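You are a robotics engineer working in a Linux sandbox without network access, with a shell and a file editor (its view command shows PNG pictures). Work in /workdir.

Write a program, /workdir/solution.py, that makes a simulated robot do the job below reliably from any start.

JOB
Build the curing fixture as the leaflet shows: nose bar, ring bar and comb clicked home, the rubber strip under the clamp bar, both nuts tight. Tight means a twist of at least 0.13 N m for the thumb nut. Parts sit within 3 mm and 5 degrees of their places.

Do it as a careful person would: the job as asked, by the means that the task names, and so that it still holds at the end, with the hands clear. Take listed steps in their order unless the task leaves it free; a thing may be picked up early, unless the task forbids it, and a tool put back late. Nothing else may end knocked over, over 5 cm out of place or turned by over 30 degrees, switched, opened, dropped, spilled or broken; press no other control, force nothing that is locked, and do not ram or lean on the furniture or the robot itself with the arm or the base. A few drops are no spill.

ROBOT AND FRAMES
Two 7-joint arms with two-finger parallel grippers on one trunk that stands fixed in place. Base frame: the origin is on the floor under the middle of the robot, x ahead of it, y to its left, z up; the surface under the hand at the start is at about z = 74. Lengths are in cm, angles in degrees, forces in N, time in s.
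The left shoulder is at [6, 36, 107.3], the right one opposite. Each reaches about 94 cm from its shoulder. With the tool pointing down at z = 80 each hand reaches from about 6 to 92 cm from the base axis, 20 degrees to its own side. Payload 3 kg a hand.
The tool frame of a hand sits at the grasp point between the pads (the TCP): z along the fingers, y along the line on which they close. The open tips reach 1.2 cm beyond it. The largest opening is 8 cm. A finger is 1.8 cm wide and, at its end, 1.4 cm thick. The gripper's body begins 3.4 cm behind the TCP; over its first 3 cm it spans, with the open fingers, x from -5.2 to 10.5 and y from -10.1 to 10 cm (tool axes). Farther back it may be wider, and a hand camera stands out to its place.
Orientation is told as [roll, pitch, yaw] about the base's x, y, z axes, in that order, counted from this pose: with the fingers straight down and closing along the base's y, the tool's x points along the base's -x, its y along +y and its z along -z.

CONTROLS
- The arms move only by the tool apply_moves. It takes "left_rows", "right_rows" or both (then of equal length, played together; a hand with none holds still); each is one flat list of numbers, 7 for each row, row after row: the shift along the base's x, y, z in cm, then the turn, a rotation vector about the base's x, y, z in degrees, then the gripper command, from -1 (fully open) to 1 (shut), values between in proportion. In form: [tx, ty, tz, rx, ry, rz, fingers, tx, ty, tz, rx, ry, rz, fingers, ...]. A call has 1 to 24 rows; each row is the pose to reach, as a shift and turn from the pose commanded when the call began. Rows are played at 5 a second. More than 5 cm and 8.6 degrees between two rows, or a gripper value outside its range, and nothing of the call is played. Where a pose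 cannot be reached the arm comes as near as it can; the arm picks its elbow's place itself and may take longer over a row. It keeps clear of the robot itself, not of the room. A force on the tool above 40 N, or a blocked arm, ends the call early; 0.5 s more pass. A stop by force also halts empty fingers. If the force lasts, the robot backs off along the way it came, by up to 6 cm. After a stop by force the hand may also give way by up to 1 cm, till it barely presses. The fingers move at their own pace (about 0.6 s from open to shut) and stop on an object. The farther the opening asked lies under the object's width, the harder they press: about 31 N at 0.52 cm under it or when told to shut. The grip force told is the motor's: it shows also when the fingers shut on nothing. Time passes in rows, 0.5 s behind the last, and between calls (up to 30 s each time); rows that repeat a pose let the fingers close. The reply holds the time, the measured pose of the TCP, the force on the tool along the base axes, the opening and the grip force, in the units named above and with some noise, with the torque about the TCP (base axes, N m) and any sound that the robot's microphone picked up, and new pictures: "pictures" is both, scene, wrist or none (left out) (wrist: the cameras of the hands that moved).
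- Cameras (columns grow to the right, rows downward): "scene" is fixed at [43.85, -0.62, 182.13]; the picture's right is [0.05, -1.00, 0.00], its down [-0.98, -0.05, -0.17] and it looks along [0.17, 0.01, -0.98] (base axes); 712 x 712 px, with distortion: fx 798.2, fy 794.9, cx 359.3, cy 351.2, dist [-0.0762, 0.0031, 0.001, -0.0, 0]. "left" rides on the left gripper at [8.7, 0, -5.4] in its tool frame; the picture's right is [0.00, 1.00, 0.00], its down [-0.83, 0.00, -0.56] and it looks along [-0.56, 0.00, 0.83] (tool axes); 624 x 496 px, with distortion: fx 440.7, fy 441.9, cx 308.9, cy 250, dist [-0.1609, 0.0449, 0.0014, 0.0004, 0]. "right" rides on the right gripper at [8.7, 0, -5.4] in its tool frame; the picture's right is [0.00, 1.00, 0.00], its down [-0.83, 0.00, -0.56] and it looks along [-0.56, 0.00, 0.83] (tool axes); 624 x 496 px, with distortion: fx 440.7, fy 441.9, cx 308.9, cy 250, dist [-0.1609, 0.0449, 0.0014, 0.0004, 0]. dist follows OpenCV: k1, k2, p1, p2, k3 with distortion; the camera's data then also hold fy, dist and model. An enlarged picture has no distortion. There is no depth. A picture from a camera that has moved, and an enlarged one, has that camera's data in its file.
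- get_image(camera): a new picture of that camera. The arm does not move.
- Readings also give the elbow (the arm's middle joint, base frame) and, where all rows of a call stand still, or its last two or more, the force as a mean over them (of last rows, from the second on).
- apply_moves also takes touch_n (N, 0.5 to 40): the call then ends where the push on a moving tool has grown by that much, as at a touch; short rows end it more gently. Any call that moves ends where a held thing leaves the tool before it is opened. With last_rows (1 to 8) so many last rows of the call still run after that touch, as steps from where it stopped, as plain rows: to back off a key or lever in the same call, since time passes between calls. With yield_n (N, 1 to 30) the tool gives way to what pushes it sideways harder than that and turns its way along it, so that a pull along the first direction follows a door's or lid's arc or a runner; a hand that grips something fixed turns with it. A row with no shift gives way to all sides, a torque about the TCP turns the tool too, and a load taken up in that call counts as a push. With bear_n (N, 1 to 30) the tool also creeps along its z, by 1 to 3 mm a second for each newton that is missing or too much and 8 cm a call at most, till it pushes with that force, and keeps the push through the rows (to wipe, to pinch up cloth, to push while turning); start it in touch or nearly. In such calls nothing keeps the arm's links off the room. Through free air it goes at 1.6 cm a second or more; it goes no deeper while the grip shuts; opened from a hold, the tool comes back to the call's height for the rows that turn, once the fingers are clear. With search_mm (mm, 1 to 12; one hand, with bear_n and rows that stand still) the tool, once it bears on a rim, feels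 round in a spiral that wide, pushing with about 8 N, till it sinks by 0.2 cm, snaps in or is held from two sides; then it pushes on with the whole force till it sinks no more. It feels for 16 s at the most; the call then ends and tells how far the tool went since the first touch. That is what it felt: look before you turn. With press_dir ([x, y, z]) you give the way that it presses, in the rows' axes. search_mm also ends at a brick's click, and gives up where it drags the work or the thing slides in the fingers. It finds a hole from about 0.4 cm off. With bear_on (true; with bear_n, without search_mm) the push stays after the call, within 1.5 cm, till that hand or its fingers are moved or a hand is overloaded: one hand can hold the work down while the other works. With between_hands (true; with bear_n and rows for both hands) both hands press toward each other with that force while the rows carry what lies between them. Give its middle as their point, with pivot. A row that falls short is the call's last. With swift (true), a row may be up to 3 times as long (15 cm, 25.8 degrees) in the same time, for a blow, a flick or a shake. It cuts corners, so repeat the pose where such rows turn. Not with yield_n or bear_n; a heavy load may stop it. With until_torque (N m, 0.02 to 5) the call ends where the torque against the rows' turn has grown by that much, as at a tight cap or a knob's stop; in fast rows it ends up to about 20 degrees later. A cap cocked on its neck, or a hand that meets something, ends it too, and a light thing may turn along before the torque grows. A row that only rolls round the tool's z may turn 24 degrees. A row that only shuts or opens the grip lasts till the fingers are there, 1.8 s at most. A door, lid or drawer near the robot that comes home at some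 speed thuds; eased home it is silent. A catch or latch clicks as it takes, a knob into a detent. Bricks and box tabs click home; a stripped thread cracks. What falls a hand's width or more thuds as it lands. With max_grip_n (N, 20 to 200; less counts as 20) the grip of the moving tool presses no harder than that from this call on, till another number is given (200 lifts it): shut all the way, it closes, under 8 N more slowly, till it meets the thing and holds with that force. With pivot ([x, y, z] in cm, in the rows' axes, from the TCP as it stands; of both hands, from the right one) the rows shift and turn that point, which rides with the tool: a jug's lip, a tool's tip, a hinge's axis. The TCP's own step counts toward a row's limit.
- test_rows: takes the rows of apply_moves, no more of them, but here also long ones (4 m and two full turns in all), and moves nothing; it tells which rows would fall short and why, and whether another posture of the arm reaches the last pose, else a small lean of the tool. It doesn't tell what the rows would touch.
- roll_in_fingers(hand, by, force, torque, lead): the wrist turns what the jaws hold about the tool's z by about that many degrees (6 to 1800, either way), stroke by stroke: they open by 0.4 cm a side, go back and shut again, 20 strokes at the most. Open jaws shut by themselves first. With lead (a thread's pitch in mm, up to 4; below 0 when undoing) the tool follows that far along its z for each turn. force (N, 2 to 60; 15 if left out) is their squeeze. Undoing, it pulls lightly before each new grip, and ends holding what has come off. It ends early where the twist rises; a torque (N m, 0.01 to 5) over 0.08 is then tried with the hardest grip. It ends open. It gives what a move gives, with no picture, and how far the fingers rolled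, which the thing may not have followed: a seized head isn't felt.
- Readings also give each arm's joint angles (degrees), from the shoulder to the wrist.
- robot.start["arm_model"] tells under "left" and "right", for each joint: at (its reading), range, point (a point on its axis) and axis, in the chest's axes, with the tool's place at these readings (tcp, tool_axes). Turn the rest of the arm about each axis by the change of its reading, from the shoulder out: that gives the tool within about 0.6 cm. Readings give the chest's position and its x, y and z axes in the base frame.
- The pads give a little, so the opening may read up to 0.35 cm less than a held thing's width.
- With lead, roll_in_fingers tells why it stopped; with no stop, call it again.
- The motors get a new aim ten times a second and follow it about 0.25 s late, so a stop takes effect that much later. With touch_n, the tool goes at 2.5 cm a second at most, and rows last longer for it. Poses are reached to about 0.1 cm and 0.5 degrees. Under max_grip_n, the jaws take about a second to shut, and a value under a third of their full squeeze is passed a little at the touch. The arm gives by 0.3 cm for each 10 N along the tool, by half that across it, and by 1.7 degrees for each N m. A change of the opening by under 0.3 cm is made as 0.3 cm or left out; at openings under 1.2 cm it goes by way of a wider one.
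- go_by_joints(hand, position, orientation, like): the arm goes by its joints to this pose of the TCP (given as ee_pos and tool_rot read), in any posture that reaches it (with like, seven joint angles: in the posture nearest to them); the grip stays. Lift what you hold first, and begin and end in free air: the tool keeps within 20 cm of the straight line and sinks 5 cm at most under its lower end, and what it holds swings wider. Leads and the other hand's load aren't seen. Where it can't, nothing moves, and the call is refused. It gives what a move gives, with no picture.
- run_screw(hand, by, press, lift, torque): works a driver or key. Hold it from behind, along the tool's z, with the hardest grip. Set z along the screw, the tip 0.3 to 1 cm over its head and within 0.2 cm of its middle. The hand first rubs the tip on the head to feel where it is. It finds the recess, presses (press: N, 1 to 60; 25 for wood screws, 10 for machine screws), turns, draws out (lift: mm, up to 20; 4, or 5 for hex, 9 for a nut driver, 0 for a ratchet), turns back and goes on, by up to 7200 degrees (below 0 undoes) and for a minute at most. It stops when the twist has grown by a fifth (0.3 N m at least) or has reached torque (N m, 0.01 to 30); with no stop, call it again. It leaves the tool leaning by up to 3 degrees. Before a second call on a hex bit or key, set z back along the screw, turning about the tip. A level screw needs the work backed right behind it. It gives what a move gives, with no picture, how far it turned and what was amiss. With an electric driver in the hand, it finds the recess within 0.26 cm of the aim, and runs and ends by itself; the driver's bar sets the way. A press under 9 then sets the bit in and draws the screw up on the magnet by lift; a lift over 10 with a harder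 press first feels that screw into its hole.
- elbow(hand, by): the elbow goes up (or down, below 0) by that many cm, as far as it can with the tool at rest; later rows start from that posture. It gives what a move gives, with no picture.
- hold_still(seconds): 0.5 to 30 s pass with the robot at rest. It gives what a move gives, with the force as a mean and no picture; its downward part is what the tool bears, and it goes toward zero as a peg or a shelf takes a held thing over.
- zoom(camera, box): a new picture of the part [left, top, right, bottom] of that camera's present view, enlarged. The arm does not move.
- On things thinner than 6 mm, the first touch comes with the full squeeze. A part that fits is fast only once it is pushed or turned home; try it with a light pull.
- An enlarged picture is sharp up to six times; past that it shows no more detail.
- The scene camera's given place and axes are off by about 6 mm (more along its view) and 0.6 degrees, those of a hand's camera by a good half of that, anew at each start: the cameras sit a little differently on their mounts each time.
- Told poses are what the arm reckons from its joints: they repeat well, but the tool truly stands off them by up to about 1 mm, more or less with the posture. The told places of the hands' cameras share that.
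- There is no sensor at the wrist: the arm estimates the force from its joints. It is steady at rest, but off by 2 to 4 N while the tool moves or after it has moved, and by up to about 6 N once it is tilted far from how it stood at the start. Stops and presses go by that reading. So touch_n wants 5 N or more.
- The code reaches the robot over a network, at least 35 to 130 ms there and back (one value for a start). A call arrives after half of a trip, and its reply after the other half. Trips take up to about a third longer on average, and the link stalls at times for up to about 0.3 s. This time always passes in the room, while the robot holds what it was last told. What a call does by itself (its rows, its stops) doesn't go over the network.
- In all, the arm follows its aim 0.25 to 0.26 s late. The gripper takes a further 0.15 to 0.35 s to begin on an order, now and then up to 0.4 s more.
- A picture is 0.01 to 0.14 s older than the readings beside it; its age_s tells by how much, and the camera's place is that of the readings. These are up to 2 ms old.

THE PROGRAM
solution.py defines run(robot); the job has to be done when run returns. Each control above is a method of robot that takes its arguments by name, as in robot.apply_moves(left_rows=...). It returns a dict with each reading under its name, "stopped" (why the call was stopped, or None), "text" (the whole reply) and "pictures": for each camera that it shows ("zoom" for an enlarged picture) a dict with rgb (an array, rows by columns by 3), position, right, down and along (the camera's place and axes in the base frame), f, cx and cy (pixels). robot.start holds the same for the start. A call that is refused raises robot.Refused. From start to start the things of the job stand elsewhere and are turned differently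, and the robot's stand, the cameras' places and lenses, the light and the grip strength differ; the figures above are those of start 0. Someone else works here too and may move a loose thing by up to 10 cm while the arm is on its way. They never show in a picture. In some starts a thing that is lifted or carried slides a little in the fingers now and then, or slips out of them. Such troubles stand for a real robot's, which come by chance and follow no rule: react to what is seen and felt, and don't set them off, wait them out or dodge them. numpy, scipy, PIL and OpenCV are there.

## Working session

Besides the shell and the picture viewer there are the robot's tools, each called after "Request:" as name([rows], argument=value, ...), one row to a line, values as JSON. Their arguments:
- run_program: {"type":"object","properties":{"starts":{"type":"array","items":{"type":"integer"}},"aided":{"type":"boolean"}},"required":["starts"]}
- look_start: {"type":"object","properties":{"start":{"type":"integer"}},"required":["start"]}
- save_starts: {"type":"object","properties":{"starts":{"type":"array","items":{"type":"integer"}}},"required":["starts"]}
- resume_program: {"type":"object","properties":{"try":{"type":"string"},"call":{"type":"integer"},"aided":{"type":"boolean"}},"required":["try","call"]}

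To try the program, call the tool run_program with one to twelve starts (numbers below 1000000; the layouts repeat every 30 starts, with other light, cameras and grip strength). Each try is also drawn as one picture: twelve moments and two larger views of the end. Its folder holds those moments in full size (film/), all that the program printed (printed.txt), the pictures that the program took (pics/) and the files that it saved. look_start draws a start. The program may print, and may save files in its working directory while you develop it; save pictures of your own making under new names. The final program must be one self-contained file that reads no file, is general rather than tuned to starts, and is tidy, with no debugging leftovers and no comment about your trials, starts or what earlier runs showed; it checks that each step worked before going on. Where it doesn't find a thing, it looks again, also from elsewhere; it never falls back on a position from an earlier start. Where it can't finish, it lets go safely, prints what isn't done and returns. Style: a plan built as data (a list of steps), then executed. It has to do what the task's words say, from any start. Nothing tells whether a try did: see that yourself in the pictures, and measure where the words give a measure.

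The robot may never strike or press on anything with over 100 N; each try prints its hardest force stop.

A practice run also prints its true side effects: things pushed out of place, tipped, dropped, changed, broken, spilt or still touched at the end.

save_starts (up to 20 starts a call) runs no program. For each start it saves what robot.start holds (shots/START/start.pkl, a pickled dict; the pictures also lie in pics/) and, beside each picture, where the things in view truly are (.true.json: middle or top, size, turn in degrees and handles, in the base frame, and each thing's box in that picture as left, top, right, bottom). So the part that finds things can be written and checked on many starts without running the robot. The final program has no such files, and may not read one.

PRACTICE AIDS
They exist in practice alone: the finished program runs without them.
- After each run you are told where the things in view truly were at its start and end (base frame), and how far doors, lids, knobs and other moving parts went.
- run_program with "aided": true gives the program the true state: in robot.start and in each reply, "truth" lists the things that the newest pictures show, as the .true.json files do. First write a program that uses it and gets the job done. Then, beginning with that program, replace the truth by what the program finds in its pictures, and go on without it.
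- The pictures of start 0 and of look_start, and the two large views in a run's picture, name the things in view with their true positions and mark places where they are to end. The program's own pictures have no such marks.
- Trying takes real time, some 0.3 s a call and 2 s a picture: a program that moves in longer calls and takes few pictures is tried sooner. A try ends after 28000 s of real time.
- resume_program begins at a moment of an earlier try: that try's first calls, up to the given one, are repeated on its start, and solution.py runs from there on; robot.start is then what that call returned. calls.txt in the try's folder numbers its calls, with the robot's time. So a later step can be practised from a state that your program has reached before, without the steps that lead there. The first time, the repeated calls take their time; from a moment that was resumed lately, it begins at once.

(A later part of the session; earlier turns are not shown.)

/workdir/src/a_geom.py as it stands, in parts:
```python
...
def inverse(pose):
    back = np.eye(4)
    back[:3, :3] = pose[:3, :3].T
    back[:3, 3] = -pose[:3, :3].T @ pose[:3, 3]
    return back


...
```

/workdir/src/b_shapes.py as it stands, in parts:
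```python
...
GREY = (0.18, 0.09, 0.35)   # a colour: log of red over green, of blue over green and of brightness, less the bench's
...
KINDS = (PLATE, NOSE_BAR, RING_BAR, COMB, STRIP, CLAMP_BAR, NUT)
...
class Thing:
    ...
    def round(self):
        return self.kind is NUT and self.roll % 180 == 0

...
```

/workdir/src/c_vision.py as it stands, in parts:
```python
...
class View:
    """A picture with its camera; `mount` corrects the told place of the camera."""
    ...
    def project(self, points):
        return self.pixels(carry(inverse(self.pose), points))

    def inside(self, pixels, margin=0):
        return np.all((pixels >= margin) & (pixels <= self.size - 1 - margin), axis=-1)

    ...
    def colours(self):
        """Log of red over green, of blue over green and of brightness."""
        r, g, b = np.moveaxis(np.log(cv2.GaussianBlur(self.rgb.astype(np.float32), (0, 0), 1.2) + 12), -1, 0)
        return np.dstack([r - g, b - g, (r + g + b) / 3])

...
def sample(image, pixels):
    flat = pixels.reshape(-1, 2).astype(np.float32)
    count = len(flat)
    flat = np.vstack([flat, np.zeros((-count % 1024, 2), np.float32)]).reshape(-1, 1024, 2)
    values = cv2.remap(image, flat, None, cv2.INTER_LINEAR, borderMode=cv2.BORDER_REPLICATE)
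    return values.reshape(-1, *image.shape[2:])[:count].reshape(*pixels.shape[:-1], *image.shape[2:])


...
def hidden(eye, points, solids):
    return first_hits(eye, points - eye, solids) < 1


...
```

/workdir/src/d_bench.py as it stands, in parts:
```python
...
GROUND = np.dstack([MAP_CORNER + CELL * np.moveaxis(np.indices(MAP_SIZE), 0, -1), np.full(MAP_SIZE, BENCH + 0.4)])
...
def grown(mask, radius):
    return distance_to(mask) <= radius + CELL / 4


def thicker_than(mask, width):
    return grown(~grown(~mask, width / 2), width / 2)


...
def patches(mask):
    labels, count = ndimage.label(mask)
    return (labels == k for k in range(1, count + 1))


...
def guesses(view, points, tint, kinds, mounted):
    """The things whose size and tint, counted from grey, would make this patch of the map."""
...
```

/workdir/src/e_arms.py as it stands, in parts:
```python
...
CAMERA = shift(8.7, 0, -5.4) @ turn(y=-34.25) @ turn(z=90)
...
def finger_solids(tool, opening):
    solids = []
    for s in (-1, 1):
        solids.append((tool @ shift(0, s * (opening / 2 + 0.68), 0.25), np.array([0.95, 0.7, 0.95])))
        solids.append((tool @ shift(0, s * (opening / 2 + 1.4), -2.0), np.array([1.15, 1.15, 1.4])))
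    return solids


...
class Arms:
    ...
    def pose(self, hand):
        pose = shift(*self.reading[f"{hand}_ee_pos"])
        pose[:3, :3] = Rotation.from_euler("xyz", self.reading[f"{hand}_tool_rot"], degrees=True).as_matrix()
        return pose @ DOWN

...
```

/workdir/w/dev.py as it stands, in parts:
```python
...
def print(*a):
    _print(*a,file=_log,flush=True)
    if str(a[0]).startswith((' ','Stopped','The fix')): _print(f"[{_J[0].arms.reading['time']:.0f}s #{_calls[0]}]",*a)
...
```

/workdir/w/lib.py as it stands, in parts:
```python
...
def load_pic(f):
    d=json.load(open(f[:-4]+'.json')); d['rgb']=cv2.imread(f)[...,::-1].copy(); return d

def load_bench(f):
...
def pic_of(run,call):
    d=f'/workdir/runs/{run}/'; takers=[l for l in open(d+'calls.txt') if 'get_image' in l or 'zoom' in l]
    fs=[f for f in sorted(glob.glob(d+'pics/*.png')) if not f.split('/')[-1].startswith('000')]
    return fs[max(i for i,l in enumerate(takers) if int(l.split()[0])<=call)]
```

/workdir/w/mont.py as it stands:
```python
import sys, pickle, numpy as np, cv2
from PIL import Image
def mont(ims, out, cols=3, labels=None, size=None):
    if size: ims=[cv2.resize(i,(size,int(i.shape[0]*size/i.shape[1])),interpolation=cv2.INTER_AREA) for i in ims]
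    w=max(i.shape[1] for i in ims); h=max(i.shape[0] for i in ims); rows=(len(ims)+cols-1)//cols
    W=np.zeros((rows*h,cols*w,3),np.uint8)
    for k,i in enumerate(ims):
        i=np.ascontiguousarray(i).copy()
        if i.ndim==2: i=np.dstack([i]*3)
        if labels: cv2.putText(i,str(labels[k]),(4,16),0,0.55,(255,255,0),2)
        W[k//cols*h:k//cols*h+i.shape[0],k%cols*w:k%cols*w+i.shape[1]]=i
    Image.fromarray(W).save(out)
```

Request:
run_program(starts=[150,152,153,154,159,160,162,165])

```text
start 150: the program ran to its end; ended at 1245 s after 612 calls; force stops 0; side effects: none; picture: runs/036_start150/film.png
truly, at the start (base frame, cm): fixture plate middle [59.3, -13.7, 76.6], turned 55.0 degrees; rubber strip middle [64.2, 25.0, 74.4], turned 156.0 degrees; clamp bar middle [80.0, 23.3, 74.4], turned 138.0 degrees; slotted nose bar middle [86.0, -29.1, 74.4], turned 24.0 degrees; brass ring bar middle [57.2, 10.6, 74.4], turned 30.0 degrees; cord comb middle [68.6, 7.0, 74.5], turned -160.0 degrees; thumb nut middle [77.1, -1.9, 74.7], turned 120.0 degrees; thumb nut middle [68.2, -0.2, 74.7], turned 86.0 degrees; blue connector middle [74.0, 43.0, 77.2], turned -90.0 degrees; beige connector middle [74.0, 46.2, 77.2], turned -90.0 degrees; blue connector middle [74.0, 49.4, 77.2], turned -90.0 degrees
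truly, at the end (base frame, cm): fixture plate middle [49.3, -4.9, 76.6], turned -11.0 degrees; rubber strip middle [48.4, -9.6, 77.1], turned -11.0 degrees; clamp bar middle [48.4, -9.5, 77.9], turned -11.0 degrees; slotted nose bar middle [50.2, -0.2, 77.2], turned -11.0 degrees; brass ring bar middle [49.6, -3.3, 77.2], turned 169.0 degrees; cord comb middle [49.1, -6.3, 77.7], turned -11.0 degrees; thumb nut middle [52.6, -10.3, 79.0], turned -118.0 degrees; thumb nut middle [44.3, -8.7, 79.0], turned 102.0 degrees; blue connector middle [74.0, 43.0, 77.2], turned -90.0 degrees; connector rack middle [74.0, 51.0, 74.8], turned -90.0 degrees; holder knob middle [83.5, 55.0, 75.4], turned -90.0 degrees
[116s #66]   the right hand met something on its way down
[140s #79]  trace nose bar 0.91 90 (84.18,-33.87,74.91 h25.3) tilt [0.   0.01] t003
[159s #86]   the right hand shut to 1.9 cm on a part of 0.9 cm
[1245s #612] The fixture is built.

start 152: the program ran to its end; ended at 1175 s after 591 calls; force stops 0; side effects: none; picture: runs/036_start152/film.png
truly, at the start (base frame, cm): fixture plate middle [51.1, 32.0, 76.6], turned 67.0 degrees; rubber strip middle [62.8, 19.1, 74.4], turned 14.0 degrees; clamp bar middle [50.9, 3.7, 74.4], turned 57.0 degrees; slotted nose bar middle [71.4, -21.5, 74.4], turned -165.0 degrees; brass ring bar middle [49.8, 13.8, 74.4], turned -157.0 degrees; cord comb middle [60.0, -6.9, 74.5], turned -55.0 degrees; thumb nut middle [61.8, 29.9, 74.7], turned 119.0 degrees; thumb nut middle [67.7, 7.6, 74.7], turned -28.0 degrees; leaflet middle [82.9, 10.8, 87.3], turned -89.0 degrees; blue connector middle [59.0, 48.0, 77.2], turned -90.0 degrees; beige connector middle [59.0, 51.2, 77.2], turned -90.0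 degrees; blue connector middle [59.0, 54.4, 77.2], turned -90.0 degrees; teal connector middle [59.0, 57.6, 77.2], turned -90.0 degrees; connector rack middle [59.0, 56.0, 74.8], turned -90.0 degrees; beige connector middle [59.0, 60.8, 77.2], turned -90.0 degrees
truly, at the end (base frame, cm): fixture plate middle [46.1, -8.7, 76.6], turned -8.0 degrees; rubber strip middle [45.5, -13.5, 77.1], turned 172.0 degrees; clamp bar middle [45.4, -13.4, 77.9], turned -8.0 degrees; slotted nose bar middle [46.8, -4.0, 77.2], turned 172.0 degrees; brass ring bar middle [46.4, -7.2, 77.2], turned -8.0 degrees; cord comb middle [45.9, -10.1, 77.7], turned 172.0 degrees; thumb nut middle [41.3, -12.8, 79.0], turned -54.0 degrees; thumb nut middle [49.6, -14.0, 79.0], turned 132.0 degrees; teal connector middle [59.0, 57.6, 77.2], turned -90.0 degrees; connector rack middle [59.0, 56.0, 74.8], turned -90.0 degrees; leaflet middle [82.9, 10.8, 87.3], turned -89.0 degrees
[50s #35]   the clamp bar slipped out of the right hand
[202s #122]   the left hand shut to 0.0 cm on a part of 1.2 cm
[1175s #591] The fixture is built.

start 153: the program ran to its end; ended at 1035 s after 527 calls; force stops 0; side effects: none; picture: runs/036_start153/film.png
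truly, at the start (base frame, cm): fixture plate middle [65.6, -0.8, 76.6], turned 103.0 degrees; rubber strip middle [43.9, 7.8, 74.4], turned 62.0 degrees; clamp bar middle [63.3, 16.4, 74.4], turned 81.0 degrees; slotted nose bar middle [55.0, -29.3, 74.4], turned -75.0 degrees; brass ring bar middle [50.6, -2.4, 74.4], turned 13.0 degrees; cord comb middle [41.9, -10.0, 74.5], turned 134.0 degrees; thumb nut middle [56.0, -15.6, 74.7], turned 85.0 degrees; thumb nut middle [59.5, -10.4, 74.7], turned 15.0 degrees; blue connector middle [64.0, 38.0, 77.2], turned -90.0 degrees; beige connector middle [64.0, 41.2, 77.2], turned -90.0 degrees; blue connector middle [64.0, 44.4, 77.2], turned -90.0 degrees; teal connector middle [64.0, 47.6, 77.2], turned -90.0 degrees; connector rack middle [64.0, 46.0, 74.8], turned -90.0 degrees; beige connector middle [64.0, 50.8, 77.2], turned -90.0 degrees; holder knob middle [73.5, 50.0, 75.4], turned -90.0 degrees; teal connector middle [64.0, 54.0, 77.2], turned -90.0 degrees
truly, at the end (base frame, cm): fixture plate middle [46.3, 8.8, 76.6], turned 179.0 degrees; rubber strip middle [46.3, 13.5, 77.1], turned 179.0 degrees; clamp bar middle [46.3, 13.5, 77.9], turned 179.0 degrees; slotted nose bar middle [46.3, 4.0, 77.2], turned -1.0 degrees; brass ring bar middle [46.3, 7.2, 77.2], turned 179.0 degrees; cord comb middle [46.3, 10.2, 77.7], turned 180.0 degrees; thumb nut middle [42.2, 13.5, 79.0], turned 28.0 degrees; thumb nut middle [50.6, 13.4, 79.0], turned -124.0 degrees; blue connector middle [64.0, 38.0, 77.2], turned -90.0 degrees; beige connector middle [64.0, 41.2, 77.2], turned -90.0 degrees; blue connector middle [64.0, 44.4, 77.2], turned -90.0 degrees; teal connector middle [64.0, 47.6, 77.2], turned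 -90.0 degrees; beige connector middle [64.0, 50.8, 77.2], turned -90.0 degrees; connector rack middle [64.0, 46.0, 74.8], turned -90.0 degrees
[1035s #527] The fixture is built.

start 154: the program ran to its end; ended at 1067 s after 578 calls; force stops 0; side effects: none; picture: runs/036_start154/film.png
truly, at the start (base frame, cm): fixture plate middle [56.5, 3.5, 76.6], turned -145.0 degrees; rubber strip middle [74.8, 0.3, 74.4], turned -13.0 degrees; clamp bar middle [65.0, -9.4, 74.4], turned -19.0 degrees; slotted nose bar middle [55.3, -17.3, 74.4], turned -106.0 degrees; brass ring bar middle [77.6, -19.7, 74.4], turned -42.0 degrees; cord comb middle [61.6, -32.6, 74.5], turned 13.0 degrees; thumb nut middle [62.8, -17.4, 74.7], turned -87.0 degrees; thumb nut middle [66.9, -21.4, 74.7], turned 100.0 degrees; blue connector middle [69.0, 33.0, 77.2], turned -90.0 degrees; beige connector middle [69.0, 36.2, 77.2], turned -90.0 degrees; leaflet middle [93.3, -13.1, 87.3], turned -92.0 degrees; blue connector middle [69.0, 39.4, 77.2], turned -90.0 degrees; teal connector middle [69.0, 42.6, 77.2], turned -90.0 degrees; connector rack middle [69.0, 41.0, 74.8], turned -90.0 degrees
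truly, at the end (base frame, cm): fixture plate middle [48.8, 0.2, 76.6], turned 177.0 degrees; rubber strip middle [49.1, 4.9, 77.1], turned -3.0 degrees; clamp bar middle [49.1, 4.9, 77.9], turned -3.0 degrees; slotted nose bar middle [48.5, -4.6, 77.2], turned 177.0 degrees; brass ring bar middle [48.7, -1.4, 77.2], turned -3.0 degrees; cord comb middle [48.9, 1.6, 77.7], turned -3.0 degrees; thumb nut middle [53.2, 4.6, 79.0], turned 147.0 degrees; thumb nut middle [44.9, 5.1, 79.0], turned 4.0 degrees; beige connector middle [69.0, 36.2, 77.2], turned -90.0 degrees; blue connector middle [69.0, 39.4, 77.2], turned -90.0 degrees; blue connector middle [69.0, 33.0, 77.2], turned -90.0 degrees; connector rack middle [69.0, 41.0, 74.8], turned -90.0 degrees
[1067s #578] The fixture is built.

start 159: the program ran to its end; ended at 1158 s after 625 calls; force stops 0; side effects: none; picture: runs/036_start159/film.png
truly, at the start (base frame, cm): fixture plate middle [73.7, 0.9, 76.6], turned -111.0 degrees; rubber strip middle [71.7, 18.7, 74.4], turned 136.0 degrees; clamp bar middle [66.7, -13.7, 74.4], turned -14.0 degrees; slotted nose bar middle [54.7, 3.6, 74.4], turned -72.0 degrees; brass ring bar middle [61.6, 3.7, 74.4], turned -86.0 degrees; cord comb middle [76.5, -24.9, 74.5], turned -171.0 degrees; thumb nut middle [88.5, -23.0, 74.7], turned 20.0 degrees; thumb nut middle [64.3, -18.4, 74.7], turned 87.0 degrees; blue connector middle [74.0, 43.0, 77.2], turned -90.0 degrees; beige connector middle [74.0, 46.2, 77.2], turned -90.0 degrees; blue connector middle [74.0, 49.4, 77.2], turned -90.0 degrees; teal connector middle [74.0, 52.6, 77.2], turned -90.0 degrees; connector rack middle [74.0, 51.0, 74.8], turned -90.0 degrees;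 holder knob middle [83.5, 55.0, 75.4], turned -90.0 degrees
truly, at the end (base frame, cm): fixture plate middle [50.0, -5.7, 76.6], turned 175.0 degrees; rubber strip middle [50.4, -0.9, 77.1], turned 175.0 degrees; clamp bar middle [50.3, -1.0, 77.9], turned -5.0 degrees; slotted nose bar middle [49.5, -10.5, 77.2], turned 175.0 degrees; brass ring bar middle [49.8, -7.3, 77.2], turned -5.0 degrees; cord comb middle [50.1, -4.3, 77.7], turned 175.0 degrees; thumb nut middle [46.2, -0.6, 79.0], turned -80.0 degrees; thumb nut middle [54.6, -1.4, 79.0], turned -47.0 degrees; blue connector middle [74.0, 43.0, 77.2], turned -90.0 degrees; beige connector middle [74.0, 46.2, 77.2], turned -90.0 degrees; blue connector middle [74.0, 49.4, 77.2], turned -90.0 degrees; teal connector middle [74.0, 52.6, 77.2], turned -90.0 degrees; connector rack middle [74.0, 51.0, 74.8], turned -90.0 degrees; beige connector middle [74.0, 55.8, 77.2], turned -90.0 degrees; teal connector middle [74.0, 59.0, 77.2], turned -90.0 degrees; holder knob middle [83.5, 55.0, 75.4], turned -90.0 degrees
[45s #33]   the left hand shut to 0.0 cm on a part of 2.0 cm
[1158s #625] The fixture is built.

start 160: the program ran to its end; ended at 1316 s after 672 calls; force stops 0; side effects: none; picture: runs/036_start160/film.png
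truly, at the start (base frame, cm): fixture plate middle [69.0, -2.3, 76.6], turned 92.0 degrees; rubber strip middle [66.4, 22.5, 74.4], turned -166.0 degrees; clamp bar middle [58.7, -6.0, 74.4], turned 105.0 degrees; slotted nose bar middle [65.0, -23.0, 74.4], turned -65.0 degrees; brass ring bar middle [70.2, 12.1, 74.4], turned 47.0 degrees; cord comb middle [47.6, 0.8, 74.5], turned 19.0 degrees; thumb nut middle [57.7, -21.6, 74.7], turned -52.0 degrees; thumb nut middle [77.4, 9.2, 74.7], turned 81.0 degrees; blue connector middle [69.0, 38.0, 77.2], turned -90.0 degrees; beige connector middle [69.0, 41.2, 77.2], turned -90.0 degrees; blue connector middle [69.0, 44.4, 77.2], turned -90.0 degrees; teal connector middle [69.0, 47.6, 77.2], turned -90.0 degrees; connector rack middle [69.0, 46.0, 74.8], turned -90.0 degrees; beige connector middle [69.0, 50.8, 77.2], turned -90.0 degrees; teal connector middle [69.0, 54.0, 77.2], turned -90.0 degrees; leaflet middle [93.1, 0.1, 87.3], turned -92.0 degrees
truly, at the end (base frame, cm): fixture plate middle [46.4, 0.3, 76.6], turned -7.0 degrees; rubber strip middle [45.8, -4.3, 77.1], turned -7.0 degrees; clamp bar middle [45.8, -4.3, 77.9], turned -7.0 degrees; slotted nose bar middle [46.9, 5.1, 77.2], turned 173.0 degrees; brass ring bar middle [46.6, 1.9, 77.2], turned 173.0 degrees; cord comb middle [46.2, -1.0, 77.7], turned -7.0 degrees; thumb nut middle [50.0, -4.8, 79.0], turned 136.0 degrees; thumb nut middle [41.7, -3.8, 79.0], turned -117.0 degrees; blue connector middle [69.0, 38.0, 77.2], turned -90.0 degrees; beige connector middle [69.0, 41.2, 77.2], turned -90.0 degrees; blue connector middle [69.0, 44.4, 77.2], turned -90.0 degrees; teal connector middle [69.0, 47.6, 77.2], turned -90.0 degrees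; beige connector middle [69.0, 50.8, 77.2], turned -90.0 degrees; connector rack middle [69.0, 46.0, 74.8], turned -90.0 degrees; teal connector middle [69.0, 54.0, 77.2], turned -90.0 degrees; holder knob middle [78.5, 50.0, 75.4], turned -90.0 degrees
[200s #123]   the left hand shut to 0.0 cm on a part of 1.2 cm
[404s #263]   the clamp bar slipped out of the right hand
[511s #325]  trace thumb nut 0.06 90 (43.08,-2.87,76.20 h-1.7) tilt [0.   0.61] t040
[564s #359]   the thumb nut slipped out of the right hand
[776s #422]   the thumb nut slipped out of the right hand
[1316s #672] The fixture is built.

start 162: the program ran to its end; ended at 1203 s after 626 calls; force stops 0; side effects: none; picture: runs/036_start162/film.png
truly, at the start (base frame, cm): fixture plate middle [56.6, -9.9, 76.6], turned -107.0 degrees; rubber strip middle [56.5, 6.4, 74.4], turned 159.0 degrees; clamp bar middle [71.0, 9.6, 74.4], turned 80.0 degrees; slotted nose bar middle [71.8, -22.7, 74.4], turned -16.0 degrees; brass ring bar middle [58.7, -1.0, 74.4], turned -179.0 degrees; cord comb middle [70.6, -10.9, 74.5], turned -96.0 degrees; thumb nut middle [65.7, -33.9, 74.7], turned -25.0 degrees; thumb nut middle [77.0, -30.0, 74.7], turned -95.0 degrees; blue connector middle [69.0, 28.0, 77.2], turned -90.0 degrees; beige connector middle [69.0, 31.2, 77.2], turned -90.0 degrees; blue connector middle [69.0, 34.4, 77.2], turned -90.0 degrees; teal connector middle [69.0, 37.6, 77.2], turned -90.0 degrees; connector rack middle [69.0, 36.0, 74.8], turned -90.0 degrees; beige connector middle [69.0, 40.8, 77.2], turned -90.0 degrees; teal connector middle [69.0, 44.0, 77.2], turned -90.0 degrees; holder knob middle [78.5, 40.0, 75.4], turned -90.0 degrees
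truly, at the end (base frame, cm): fixture plate middle [45.8, -6.2, 76.6], turned 175.0 degrees; rubber strip middle [46.1, -1.5, 77.1], turned 175.0 degrees; clamp bar middle [46.1, -1.5, 77.9], turned 175.0 degrees; slotted nose bar middle [45.4, -11.0, 77.2], turned -5.0 degrees; brass ring bar middle [45.7, -7.8, 77.2], turned 175.0 degrees; cord comb middle [45.9, -4.8, 77.7], turned 175.0 degrees; thumb nut middle [50.4, -1.8, 79.0], turned -121.0 degrees; thumb nut middle [42.0, -1.2, 79.0], turned -132.0 degrees; teal connector middle [69.0, 37.6, 77.2], turned -90.0 degrees; blue connector middle [69.0, 34.4, 77.2], turned -90.0 degrees; beige connector middle [69.0, 40.8, 77.2], turned -90.0 degrees; beige connector middle [69.0, 31.2, 77.2], turned -90.0 degrees; teal connector middle [69.0, 44.0, 77.2], turned -90.0 degrees; blue connector middle [69.0, 28.0, 77.2], turned -90.0 degrees; connector rack middle [69.0, 36.0, 74.8], turned -90.0 degrees; holder knob middle [78.5, 40.0, 75.4], turned -90.0 degrees
[244s #163]   the comb slipped out of the right hand
[341s #235]   the clamp bar slipped out of the left hand
[374s #252]   the left hand shut to 0.0 cm on a part of 1.6 cm
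[644s #357]   the thumb nut slipped out of the right hand
[1203s #626] The fixture is built.

start 165: the program ran to its end; ended at 1278 s after 687 calls; force stops 0; side effects: none; picture: runs/036_start165/film.png
truly, at the start (base frame, cm): fixture plate middle [70.7, -20.7, 76.6], turned -2.0 degrees; rubber strip middle [56.1, 0.6, 74.4], turned 10.0 degrees; clamp bar middle [77.0, 12.8, 74.4], turned 131.0 degrees; slotted nose bar middle [77.8, -33.8, 74.4], turned 74.0 degrees; brass ring bar middle [76.0, -2.6, 74.4], turned -127.0 degrees; cord comb middle [67.0, -32.3, 74.5], turned -40.0 degrees; thumb nut middle [73.4, -11.4, 74.7], turned -162.0 degrees; thumb nut middle [51.5, -30.1, 74.7], turned -165.0 degrees; blue connector middle [69.0, 28.0, 77.2], turned -90.0 degrees; beige connector middle [69.0, 31.2, 77.2], turned -90.0 degrees; blue connector middle [69.0, 34.4, 77.2], turned -90.0 degrees; teal connector middle [69.0, 37.6, 77.2], turned -90.0 degrees; connector rack middle [69.0, 36.0, 74.8], turned -90.0 degrees; beige connector middle [69.0, 40.8, 77.2], turned -90.0 degrees; teal connector middle [69.0, 44.0, 77.2], turned -90.0 degrees
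truly, at the end (base frame, cm): fixture plate middle [48.9, 0.0, 76.6], turned -10.0 degrees; rubber strip middle [48.1, -4.6, 77.1], turned -10.0 degrees; clamp bar middle [48.0, -4.6, 77.9], turned 169.0 degrees; slotted nose bar middle [49.8, 4.8, 77.2], turned -10.0 degrees; brass ring bar middle [49.2, 1.6, 77.2], turned 170.0 degrees; cord comb middle [48.7, -1.3, 77.7], turned -11.0 degrees; thumb nut middle [44.0, -3.8, 79.0], turned 177.0 degrees; thumb nut middle [52.2, -5.3, 79.0], turned 22.0 degrees; teal connector middle [69.0, 37.6, 77.2], turned -90.0 degrees; blue connector middle [69.0, 34.4, 77.2], turned -90.0 degrees; beige connector middle [69.0, 40.8, 77.2], turned -90.0 degrees; beige connector middle [69.0, 31.2, 77.2], turned -90.0 degrees; blue connector middle [69.0, 28.0, 77.2], turned -90.0 degrees; connector rack middle [69.0, 36.0, 74.8], turned -90.0 degrees; holder knob middle [78.5, 40.0, 75.4], turned -90.0 degrees
[1278s #687] The fixture is built.
```

```bash
cd /workdir; sed -n 18,75p runs/036_start150/log.txt | cut -c1-220; grep -hE "POSTURE" runs/036_*/log.txt | cut -c1-170 | head -30
```

```text
  [34s #27] step ended 
stand the plate where both hands reach it
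  [34s #27] site (49.80,-5.20,76.70 h0.0) []
  [34s #27] approach plate  right [-0.   -1.4   1.35  0.   -0.    0.  ] open 3.16 -11 50.9
  [39s #29] sight plate 0 0.91 (59.48,-13.42,76.70 h55.0) moved [0.12 0.47 0.01] o001
  [47s #36] take right plate w 1.69 pose [-0.09  1.42 -1.35 -0.    0.    0.  ] seen-pose [-0.03  0.03  0.1  -0.09 -0.54 -0.08] True [0.98] roll 0 stripes 0.0
  [48s #37] put_down right plate (49.89,-6.62,78.05 h180.0)
  [54s #40] note plate 0 0.00 (49.89,-5.24,76.70 h0.4) True
  [56s #41] site (49.80,-5.20,76.70 h0.0) []
  [56s #41] step ended 
check the left camera against the plate
  [78s #51] mount left [ 0.03 -0.08 -0.31 -0.36  0.28  0.02] (49.58,-5.23,76.70 h0.2)
  [78s #51] step ended 
check the right camera against the plate
  [105s #62] mount right [-0.18 -0.19 -0.04  0.25  0.3  -0.02] (49.68,-5.32,76.70 h0.0)
  [105s #62] step ended 
lay the nose bar on its pins
  [105s #62] approach nose bar  right [ -0.31  -0.     1.19  -0.   -15.    -0.  ] open 3.4 -26 68.4
  [112s #64] sight nose bar 0 0.98 (86.10,-29.23,74.45 h24.4) moved [-0.42  0.21  0.26] o002
  [116s #66] apply_moves right {'touch_n': 9} pos [85.69, -29.43, 76.4] F [0.6, -0.3, 1.2] w 3.4   stopped in row 7 (right hand): the force on the tool changed by as much as was asked; the 
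  the right hand met something on its way down
  [121s #68] look_over 50 -5
  [124s #71] note plate 0 0.94 (49.69,-5.32,76.70 h0.1) True
  [124s #71] look_over 86 -29
  [140s #79] note nose bar 90 0.91 (84.18,-33.87,74.91 h25.3) True
 trace nose bar 0.91 90 (84.18,-33.87,74.91 h25.3) tilt [0.   0.01] t003
  [140s #79] approach nose bar FALLEN right [ 0.    0.    0.7  -0.37  0.2  -0.  ] open 2.31 -21 70.3
  the right hand shut to 1.9 cm on a part of 0.9 cm
  [165s #89] look_over 50 -5
  [168s #92] note plate 0 0.90 (49.71,-5.31,76.70 h0.1) True
  [168s #92] look_over 84 -34
  [174s #95] note nose bar 0 0.96 (84.29,-33.79,74.45 h25.4) True
  [174s #95] approach nose bar  right [-1.5 -0.   1.  -0.  -0.   0. ] open 3.4 -21 69.1
  [182s #97] sight nose bar 0 1.00 (84.23,-33.87,74.45 h25.4) moved [-0.09 -0.05  0.05] o004
  [189s #104] take right nose bar w 1.92 pose [ 1.48 -0.05 -1.07 -0.    0.   -0.06] seen-pose [ 0.09  0.01 -0.01  0.03 -0.94 -0.12] True [0.8] roll 0 stripes 1.0
  [191s #105] put_down right nose bar (65.20,-14.80,75.52 h-120.0)
  [199s #108] note nose bar 0 0.00 (66.03,-13.51,74.45 h60.0) True
  [200s #109] approach nose bar  right [ 0.  0.  1.  0. -0.  0.] open 3.4 -5 56.4
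  [202s #111] sight nose bar 0 1.00 (66.04,-13.53,74.45 h60.0) moved [-0.02 -0.01 -0.05] o005
  [208s #116] take right nose bar w 1.92 pose [-0.06 -0.05 -1.02 -0.    0.   -0.04] seen-pose [-0.04 -0.01  0.1   0.05 -0.54 -0.07] True [1.0] roll 0 stripes 1.0
  [214s #121] load nose bar True [0.97, 0.97] corr [ 0.08 -0.02 -0.04  0.03  0.07  0.03] o006
  [214s #121] sight plate 0 0.95 (49.68,-5.35,76.70 h-0.1) moved [-0.03 -0.04 -0.19] o007
  [215s #123] load nose bar True [0.97, 0.97] corr [-0.03  0.03  0.04  0.01 -0.   -0.  ] o008
  [215s #123] sight plate 0 0.96 (49.67,-5.34,76.70 h-0.1) moved [-0.01  0.01  0.04] o009
  [218s #126] lower right (49.68,-0.49,78.37 h180.0) mouth 0.53
  [221s #127] apply_moves right {'bear_n': 10} pos [49.68, -0.49, 78.33] F [-1.9, -1.6, 9.1] w 1.92   
  [221s #127] lowered to [ 0.    0.    0.04  0.05 -0.03  0.06]
  [223s #129] note nose bar 0 0.00 (49.67,-0.53,77.31 h-0.1) False
  [226s #132] sight plate 0 0.89 (49.68,-5.38,76.70 h-0.2) moved [ 0.01 -0.05 -0.16] o010
  [226s #132] seat nose bar foot 0.271 [0.98]
  [226s #132] step ended 
click the nose bar home
  [227s #134] sight plate 0 0.82 (49.70,-5.39,76.70 h-0.3) moved [ 0.03 -0.   -0.04] o011
  [236s #142] apply_moves right {} pos [49.74, -0.58, 78.94] F [-7.3, -6.1, 29.6] w 0.0  snap 
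  [236s #142] bear_down right 33.0 29.6 [-0.03 -0.   -0.05] [38.0, 30.4, 0.9, 123.3, -1.1, 26.2, 39.9] 26
  [238s #143] step ended 
lay the ring bar on its pins
  [238s #143] approach ring bar  left [  0.     0.     1.25   0.    -0.   180.  ] open 2.62 -79 49.5
  [658s #342] POSTURE right [76.5, 37.2, -22.9, 111.7, 25.0, 35.5, 118.8] [15.0, -12.31, 127.89] [42.28, 13.58, 80.48]
  [659s #343] POSTURE right [79.8, 34.2, -26.7, 112.5, 25.1, 38.5, 118.8] [13.91, -13.2, 129.29] [42.25, 13.53, 83.39]
  [625s #334] POSTURE right [76.6, 33.0, -28.4, 121.7, 30.4, 32.2, 118.7] [15.2, -14.28, 129.91] [44.77, 5.22, 80.37]
  [626s #335] POSTURE right [82.1, 30.3, -34.6, 122.3, 30.6, 35.8, 118.7] [13.6, -15.0, 131.1] [44.79, 5.26, 83.38]
  [550s #336] POSTURE right [76.7, 30.5, -37.5, 123.4, 32.7, 36.3, 118.7] [15.89, -16.1, 131.2] [49.92, -1.35, 83.4]
  [762s #399] POSTURE right [80.5, 21.0, -33.6, 136.0, 25.8, 29.0, 119.1] [13.39, -19.2, 134.29] [41.81, -1.04, 83.36]
```

View /workdir/runs/036_start150/film.png

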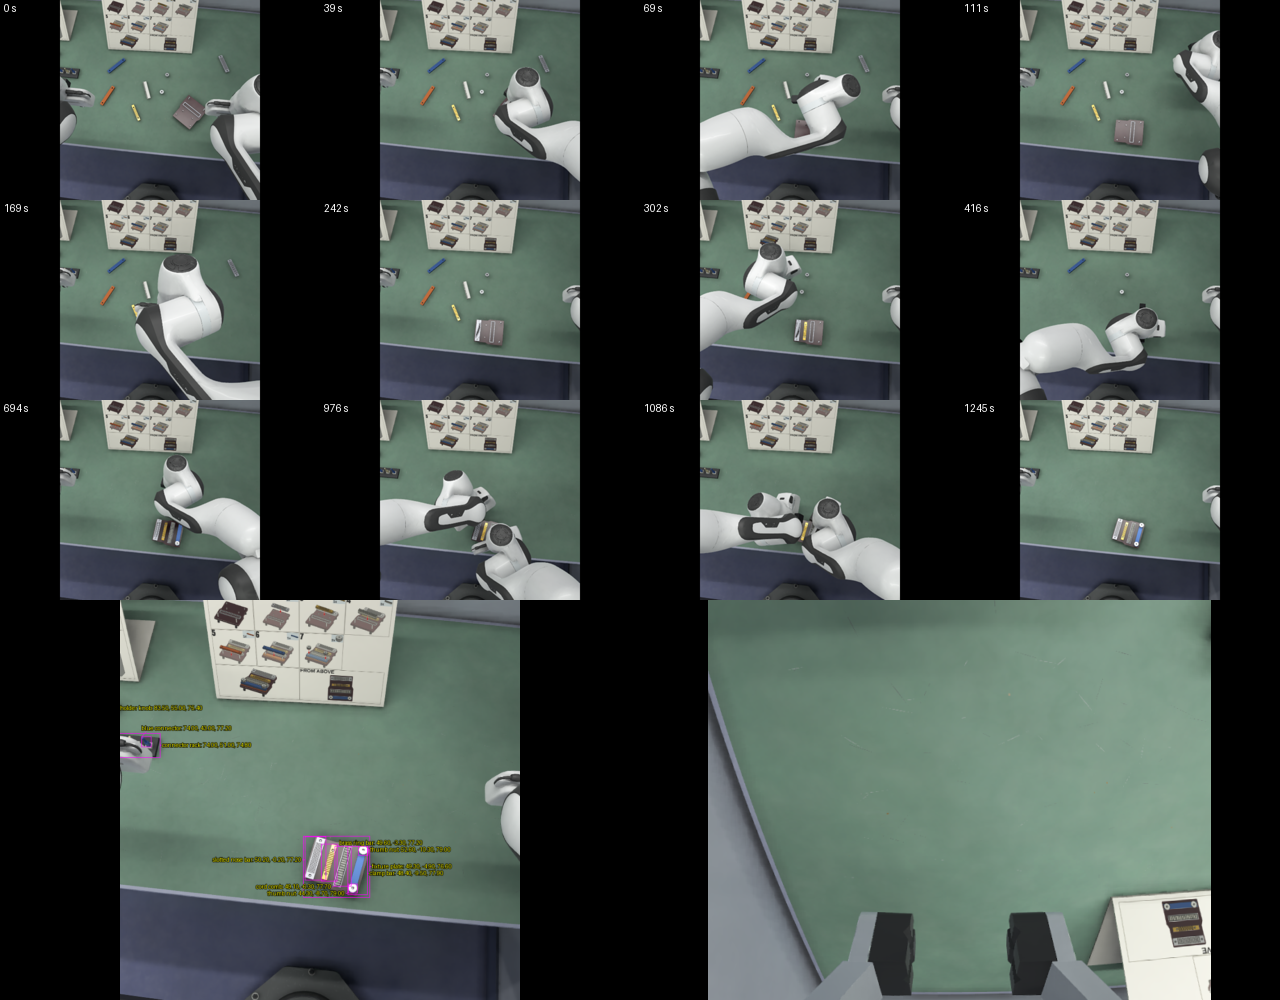

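```bash
cd /workdir; cat w/lib.py | head -80; sed -n 66,96p runs/036_start150/calls.txt; ls runs/036_start150/pics | sed -n 30,70p
```

```text
import sys,pickle,json,glob,os,time; sys.path.insert(0,'/workdir/w')
_src=''.join(open(f).read() for f in sorted(glob.glob('/workdir/src/*.py')))
exec(compile(_src,'src','exec'))
np.set_printoptions(precision=2,suppress=True,linewidth=170)
from mont import mont
KN={'fixture plate':PLATE,'rubber strip':STRIP,'clamp bar':CLAMP_BAR,'slotted nose bar':NOSE_BAR,'brass ring bar':RING_BAR,'cord comb':COMB,'thumb nut':NUT}
def layout(n):
    T=[]
    for f in sorted(glob.glob(f'/workdir/shots/{n}/pics/*.true.json')):
        for t in json.load(open(f))['things']:
            if not any(u['name']==t['name'] and u['centre']==t['centre'] for u in T): T.append(t)
    return T
def load_pic(f):
    d=json.load(open(f[:-4]+'.json')); d['rgb']=cv2.imread(f)[...,::-1].copy(); return d

def load_bench(f):
    d=pickle.load(open(f,'rb')) if isinstance(f,str) else f; b=Bench(); n=MAP_SIZE[0]*MAP_SIZE[1]
    b.seen=np.unpackbits(d['seen'])[:n].reshape(MAP_SIZE).astype(bool); b.bare=np.unpackbits(d['bare'])[:n].reshape(MAP_SIZE).astype(bool); b.own_tint=d['own']
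    K={k.name:k for k in KINDS}
    b.mounted+=[[*CLICK_SEATS,STRIP_SEAT,CLAMP_SEAT,*NUT_SEATS][k] for k in d.get('mounted',[])]
    for name,pose,roll,sure in d['things']:
        t=Thing(K[name],pose,roll,sure=sure,mounted=b.mounted if name=='plate' else [])
        if name=='plate': b.plate=t
        else: b.parts.append(t)
    return b,d
def draw_bench(b,marks=()):
    h=b.heights()-BENCH; im=np.zeros(MAP_SIZE+(3,),np.uint8); im[b.seen]=(90,90,90); im[b.bare]=(60,130,60)
    im[h>.1]=(im[h>.1]*.5+np.c_[np.clip(h[h>.1]*20+60,0,127),np.clip(h[h>.1]*4,0,127),h[h>.1]*0]).astype(np.uint8)
    for p in marks: im[footprint(p,PLATE.size/np.float64(2))&~footprint(p,np.array(PLATE.size)/2-.4)]=255
    return im[::-1,::-1].copy()
def overlay(v,items,scale=1.0,within=0.045):
    im=cv2.resize(v.rgb,None,fx=scale,fy=scale,interpolation=cv2.INTER_CUBIC)
    for s,pose,bl in items:
        m=match_edges(v,s,pose,within,bl)
        if m:
            u=v.project(carry(pose,m.points)); ok=m.found&(np.abs(m.misses(pose))<np.maximum(within,1.4/m.scale))
            for a,o in zip(u,ok): cv2.circle(im,tuple(int(round(((k+.5)*scale-.5)*16)) for k in a),20,(0,255,255) if o else (255,0,0),-1,cv2.LINE_AA,4)
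    return im
def pic_of(run,call):
    d=f'/workdir/runs/{run}/'; takers=[l for l in open(d+'calls.txt') if 'get_image' in l or 'zoom' in l]
    fs=[f for f in sorted(glob.glob(d+'pics/*.png')) if not f.split('/')[-1].startswith('000')]
    return fs[max(i for i,l in enumerate(takers) if int(l.split()[0])<=call)]
66 116.0 s apply_moves
67 117.3 s apply_moves
68 120.6 s apply_moves
69 123.7 s apply_moves
70 123.8 s get_image
71 124.1 s zoom
72 129.9 s apply_moves
73 130.0 s get_image
74 133.5 s apply_moves
75 133.6 s zoom
76 136.5 s apply_moves
77 136.6 s zoom
78 139.6 s apply_moves
79 139.8 s zoom
80 150.8 s apply_moves
81 152.7 s apply_moves
82 154.6 s apply_moves
83 155.4 s apply_moves
84 156.2 s apply_moves
85 157.1 s apply_moves
86 158.7 s apply_moves
87 160.3 s apply_moves
88 161.6 s apply_moves
89 165.0 s apply_moves
90 168.4 s apply_moves
91 168.5 s get_image
92 168.8 s zoom
93 174.5 s apply_moves
94 174.6 s get_image
95 175.0 s zoom
96 181.7 s apply_moves
023_right.png
025_right.json
025_right.png
026_zoom.json
026_zoom.png
029_right.json
029_right.png
031_right.json
031_right.png
032_zoom.json
032_zoom.png
035_zoom.json
035_zoom.png
043_right.json
043_right.png
053_zoom.json
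053_zoom.png
056_zoom.json
056_zoom.png
058_zoom.json
058_zoom.png
062_zoom.json
062_zoom.png
069_zoom.json
069_zoom.png
072_zoom.json
072_zoom.png
074_zoom.json
074_zoom.png
077_zoom.json
077_zoom.png
080_zoom.json
080_zoom.png
087_right.json
087_right.png
088_zoom.json
088_zoom.png
091_right.json
091_right.png
093_zoom.json
093_zoom.png
```

```bash
cd /workdir/w; cat > t.py <<'E'
from lib import *
a=pic_of('036_start150',73); b=pic_of('036_start150',94); print(a,b)
cv2.imwrite('a.png',np.hstack([cv2.imread(a),cv2.imread(b)]))
E
OMP_NUM_THREADS=1 python3 t.py
```

```text
/workdir/runs/036_start150/pics/091_right.png /workdir/runs/036_start150/pics/116_right.png
```

View /workdir/w/a.png

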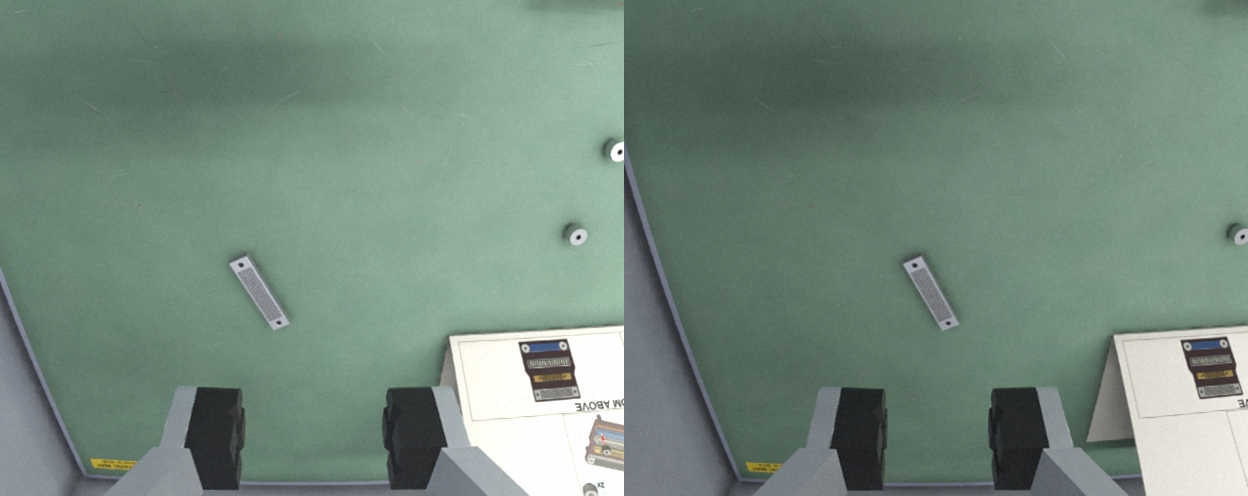

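```bash
cd /workdir/w; cat > t.py <<'E'
from lib import *
b,d=load_bench('/workdir/runs/036_start150/state0062.pkl')
for f,op in (('091',3.4),('116',2.3)):
    p=load_pic(f'/workdir/runs/036_start150/pics/{f}_right.png')
    v=View(p,d['mount']['right']); tool=v.told@inverse(CAMERA); v.fingers=finger_solids(tool,op)
    pixels=v.project(GROUND); seen=v.inside(pixels,3)
    seen[seen]=~hidden(v.pose[:3,3],GROUND[seen],[(pose,half+.8) for pose,half in v.fingers])
    tint=sample(v.colours(),pixels)[...,:2]-b.own_tint['right']
    covered=ndimage.binary_fill_holes(seen&(np.linalg.norm(tint,axis=2)>.09))
    large=thicker_than(covered,4.4); small=thicker_than(covered&~grown(large,.2),.6); rim=grown(~seen,.4)
    for patch in patches(small):
        if patch.sum()<30: continue
        col=np.median(tint[patch],0)-GREY[:2]
        r=cv2.minAreaRect(GROUND[patch][:,:2].astype(np.float32))
        print(f,np.array(r[0]),np.array(r[1]),col,(patch&rim).any(),[(t.kind.name,t.roll,round(t.score,2)) for t in guesses(v,GROUND[patch][:,:2],col,KINDS[1:],[])])
    print(b.own_tint,np.median(tint[seen],0))
E
OMP_NUM_THREADS=1 python3 t.py
```

```text
091 [68.6  0.1] [1.  1.6] [-0.01  0.01] True [('thumb nut', 90, np.float64(-0.01)), ('thumb nut', 90, np.float64(-0.01))]
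091 [77.7 -1.2] [2.  1.8] [-0.04  0.02] False [('thumb nut', 0, np.float64(-0.02)), ('thumb nut', 90, np.float64(-0.02)), ('thumb nut', 90, np.float64(-0.02))]
091 [ 84.51 -34.02] [9.67 2.37] [-0.02  0.06] True [('nose bar', 0, np.float64(-0.03)), ('nose bar', 90, np.float64(-0.03)), ('ring bar', 90, np.float64(-0.07)), ('comb', 0, np.float64(-0.03)), ('comb', 90, np.float64(-0.03)), ('comb', -90, np.float64(-0.03)), ('comb', 180, np.float64(-0.03)), ('rubber strip', 0, np.float64(-0.06)), ('clamp bar', 0, np.float64(-0.01))]
091 [ 87.9 -64. ] [3.2 8.6] [-0.04  0.09] True [('nose bar', 0, np.float64(-0.05)), ('comb', 0, np.float64(-0.05)), ('comb', 90, np.float64(-0.05)), ('comb', -90, np.float64(-0.05)), ('comb', 180, np.float64(-0.05))]
091 [90.8 -8. ] [2.  1.6] [ 0.   -0.03] True [('thumb nut', 0, np.float64(-0.01)), ('thumb nut', 90, np.float64(-0.01)), ('thumb nut', 90, np.float64(-0.01))]
{'left': array([-0.26, -0.08], dtype=float32), 'right': array([-0.18, -0.11], dtype=float32)} [-0.01 -0.  ]
116 [ 74.6 -64. ] [3.2 9.6] [-0.03  0.09] True [('nose bar', 0, np.float64(-0.05)), ('comb', 0, np.float64(-0.05)), ('comb', 90, np.float64(-0.05)), ('comb', -90, np.float64(-0.05)), ('comb', 180, np.float64(-0.05))]
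116 [77.8 -1.4] [1.2 1.6] [-0.03  0.03] True [('thumb nut', 0, np.float64(-0.02)), ('thumb nut', 90, np.float64(-0.02)), ('thumb nut', 90, np.float64(-0.02))]
116 [ 84.47 -33.85] [9.77 2.3 ] [-0.02  0.05] True [('nose bar', 0, np.float64(-0.03)), ('nose bar', 90, np.float64(-0.03)), ('ring bar', 90, np.float64(-0.06)), ('comb', 0, np.float64(-0.03)), ('comb', 90, np.float64(-0.03)), ('comb', -90, np.float64(-0.03)), ('comb', 180, np.float64(-0.03)), ('rubber strip', 0, np.float64(-0.06)), ('rubber strip', 90, np.float64(-0.06)), ('clamp bar', 0, np.float64(-0.01)), ('clamp bar', 90, np.float64(-0.01))]
{'left': array([-0.26, -0.08], dtype=float32), 'right': array([-0.18, -0.11], dtype=float32)} [-0.01 -0.  ]
```

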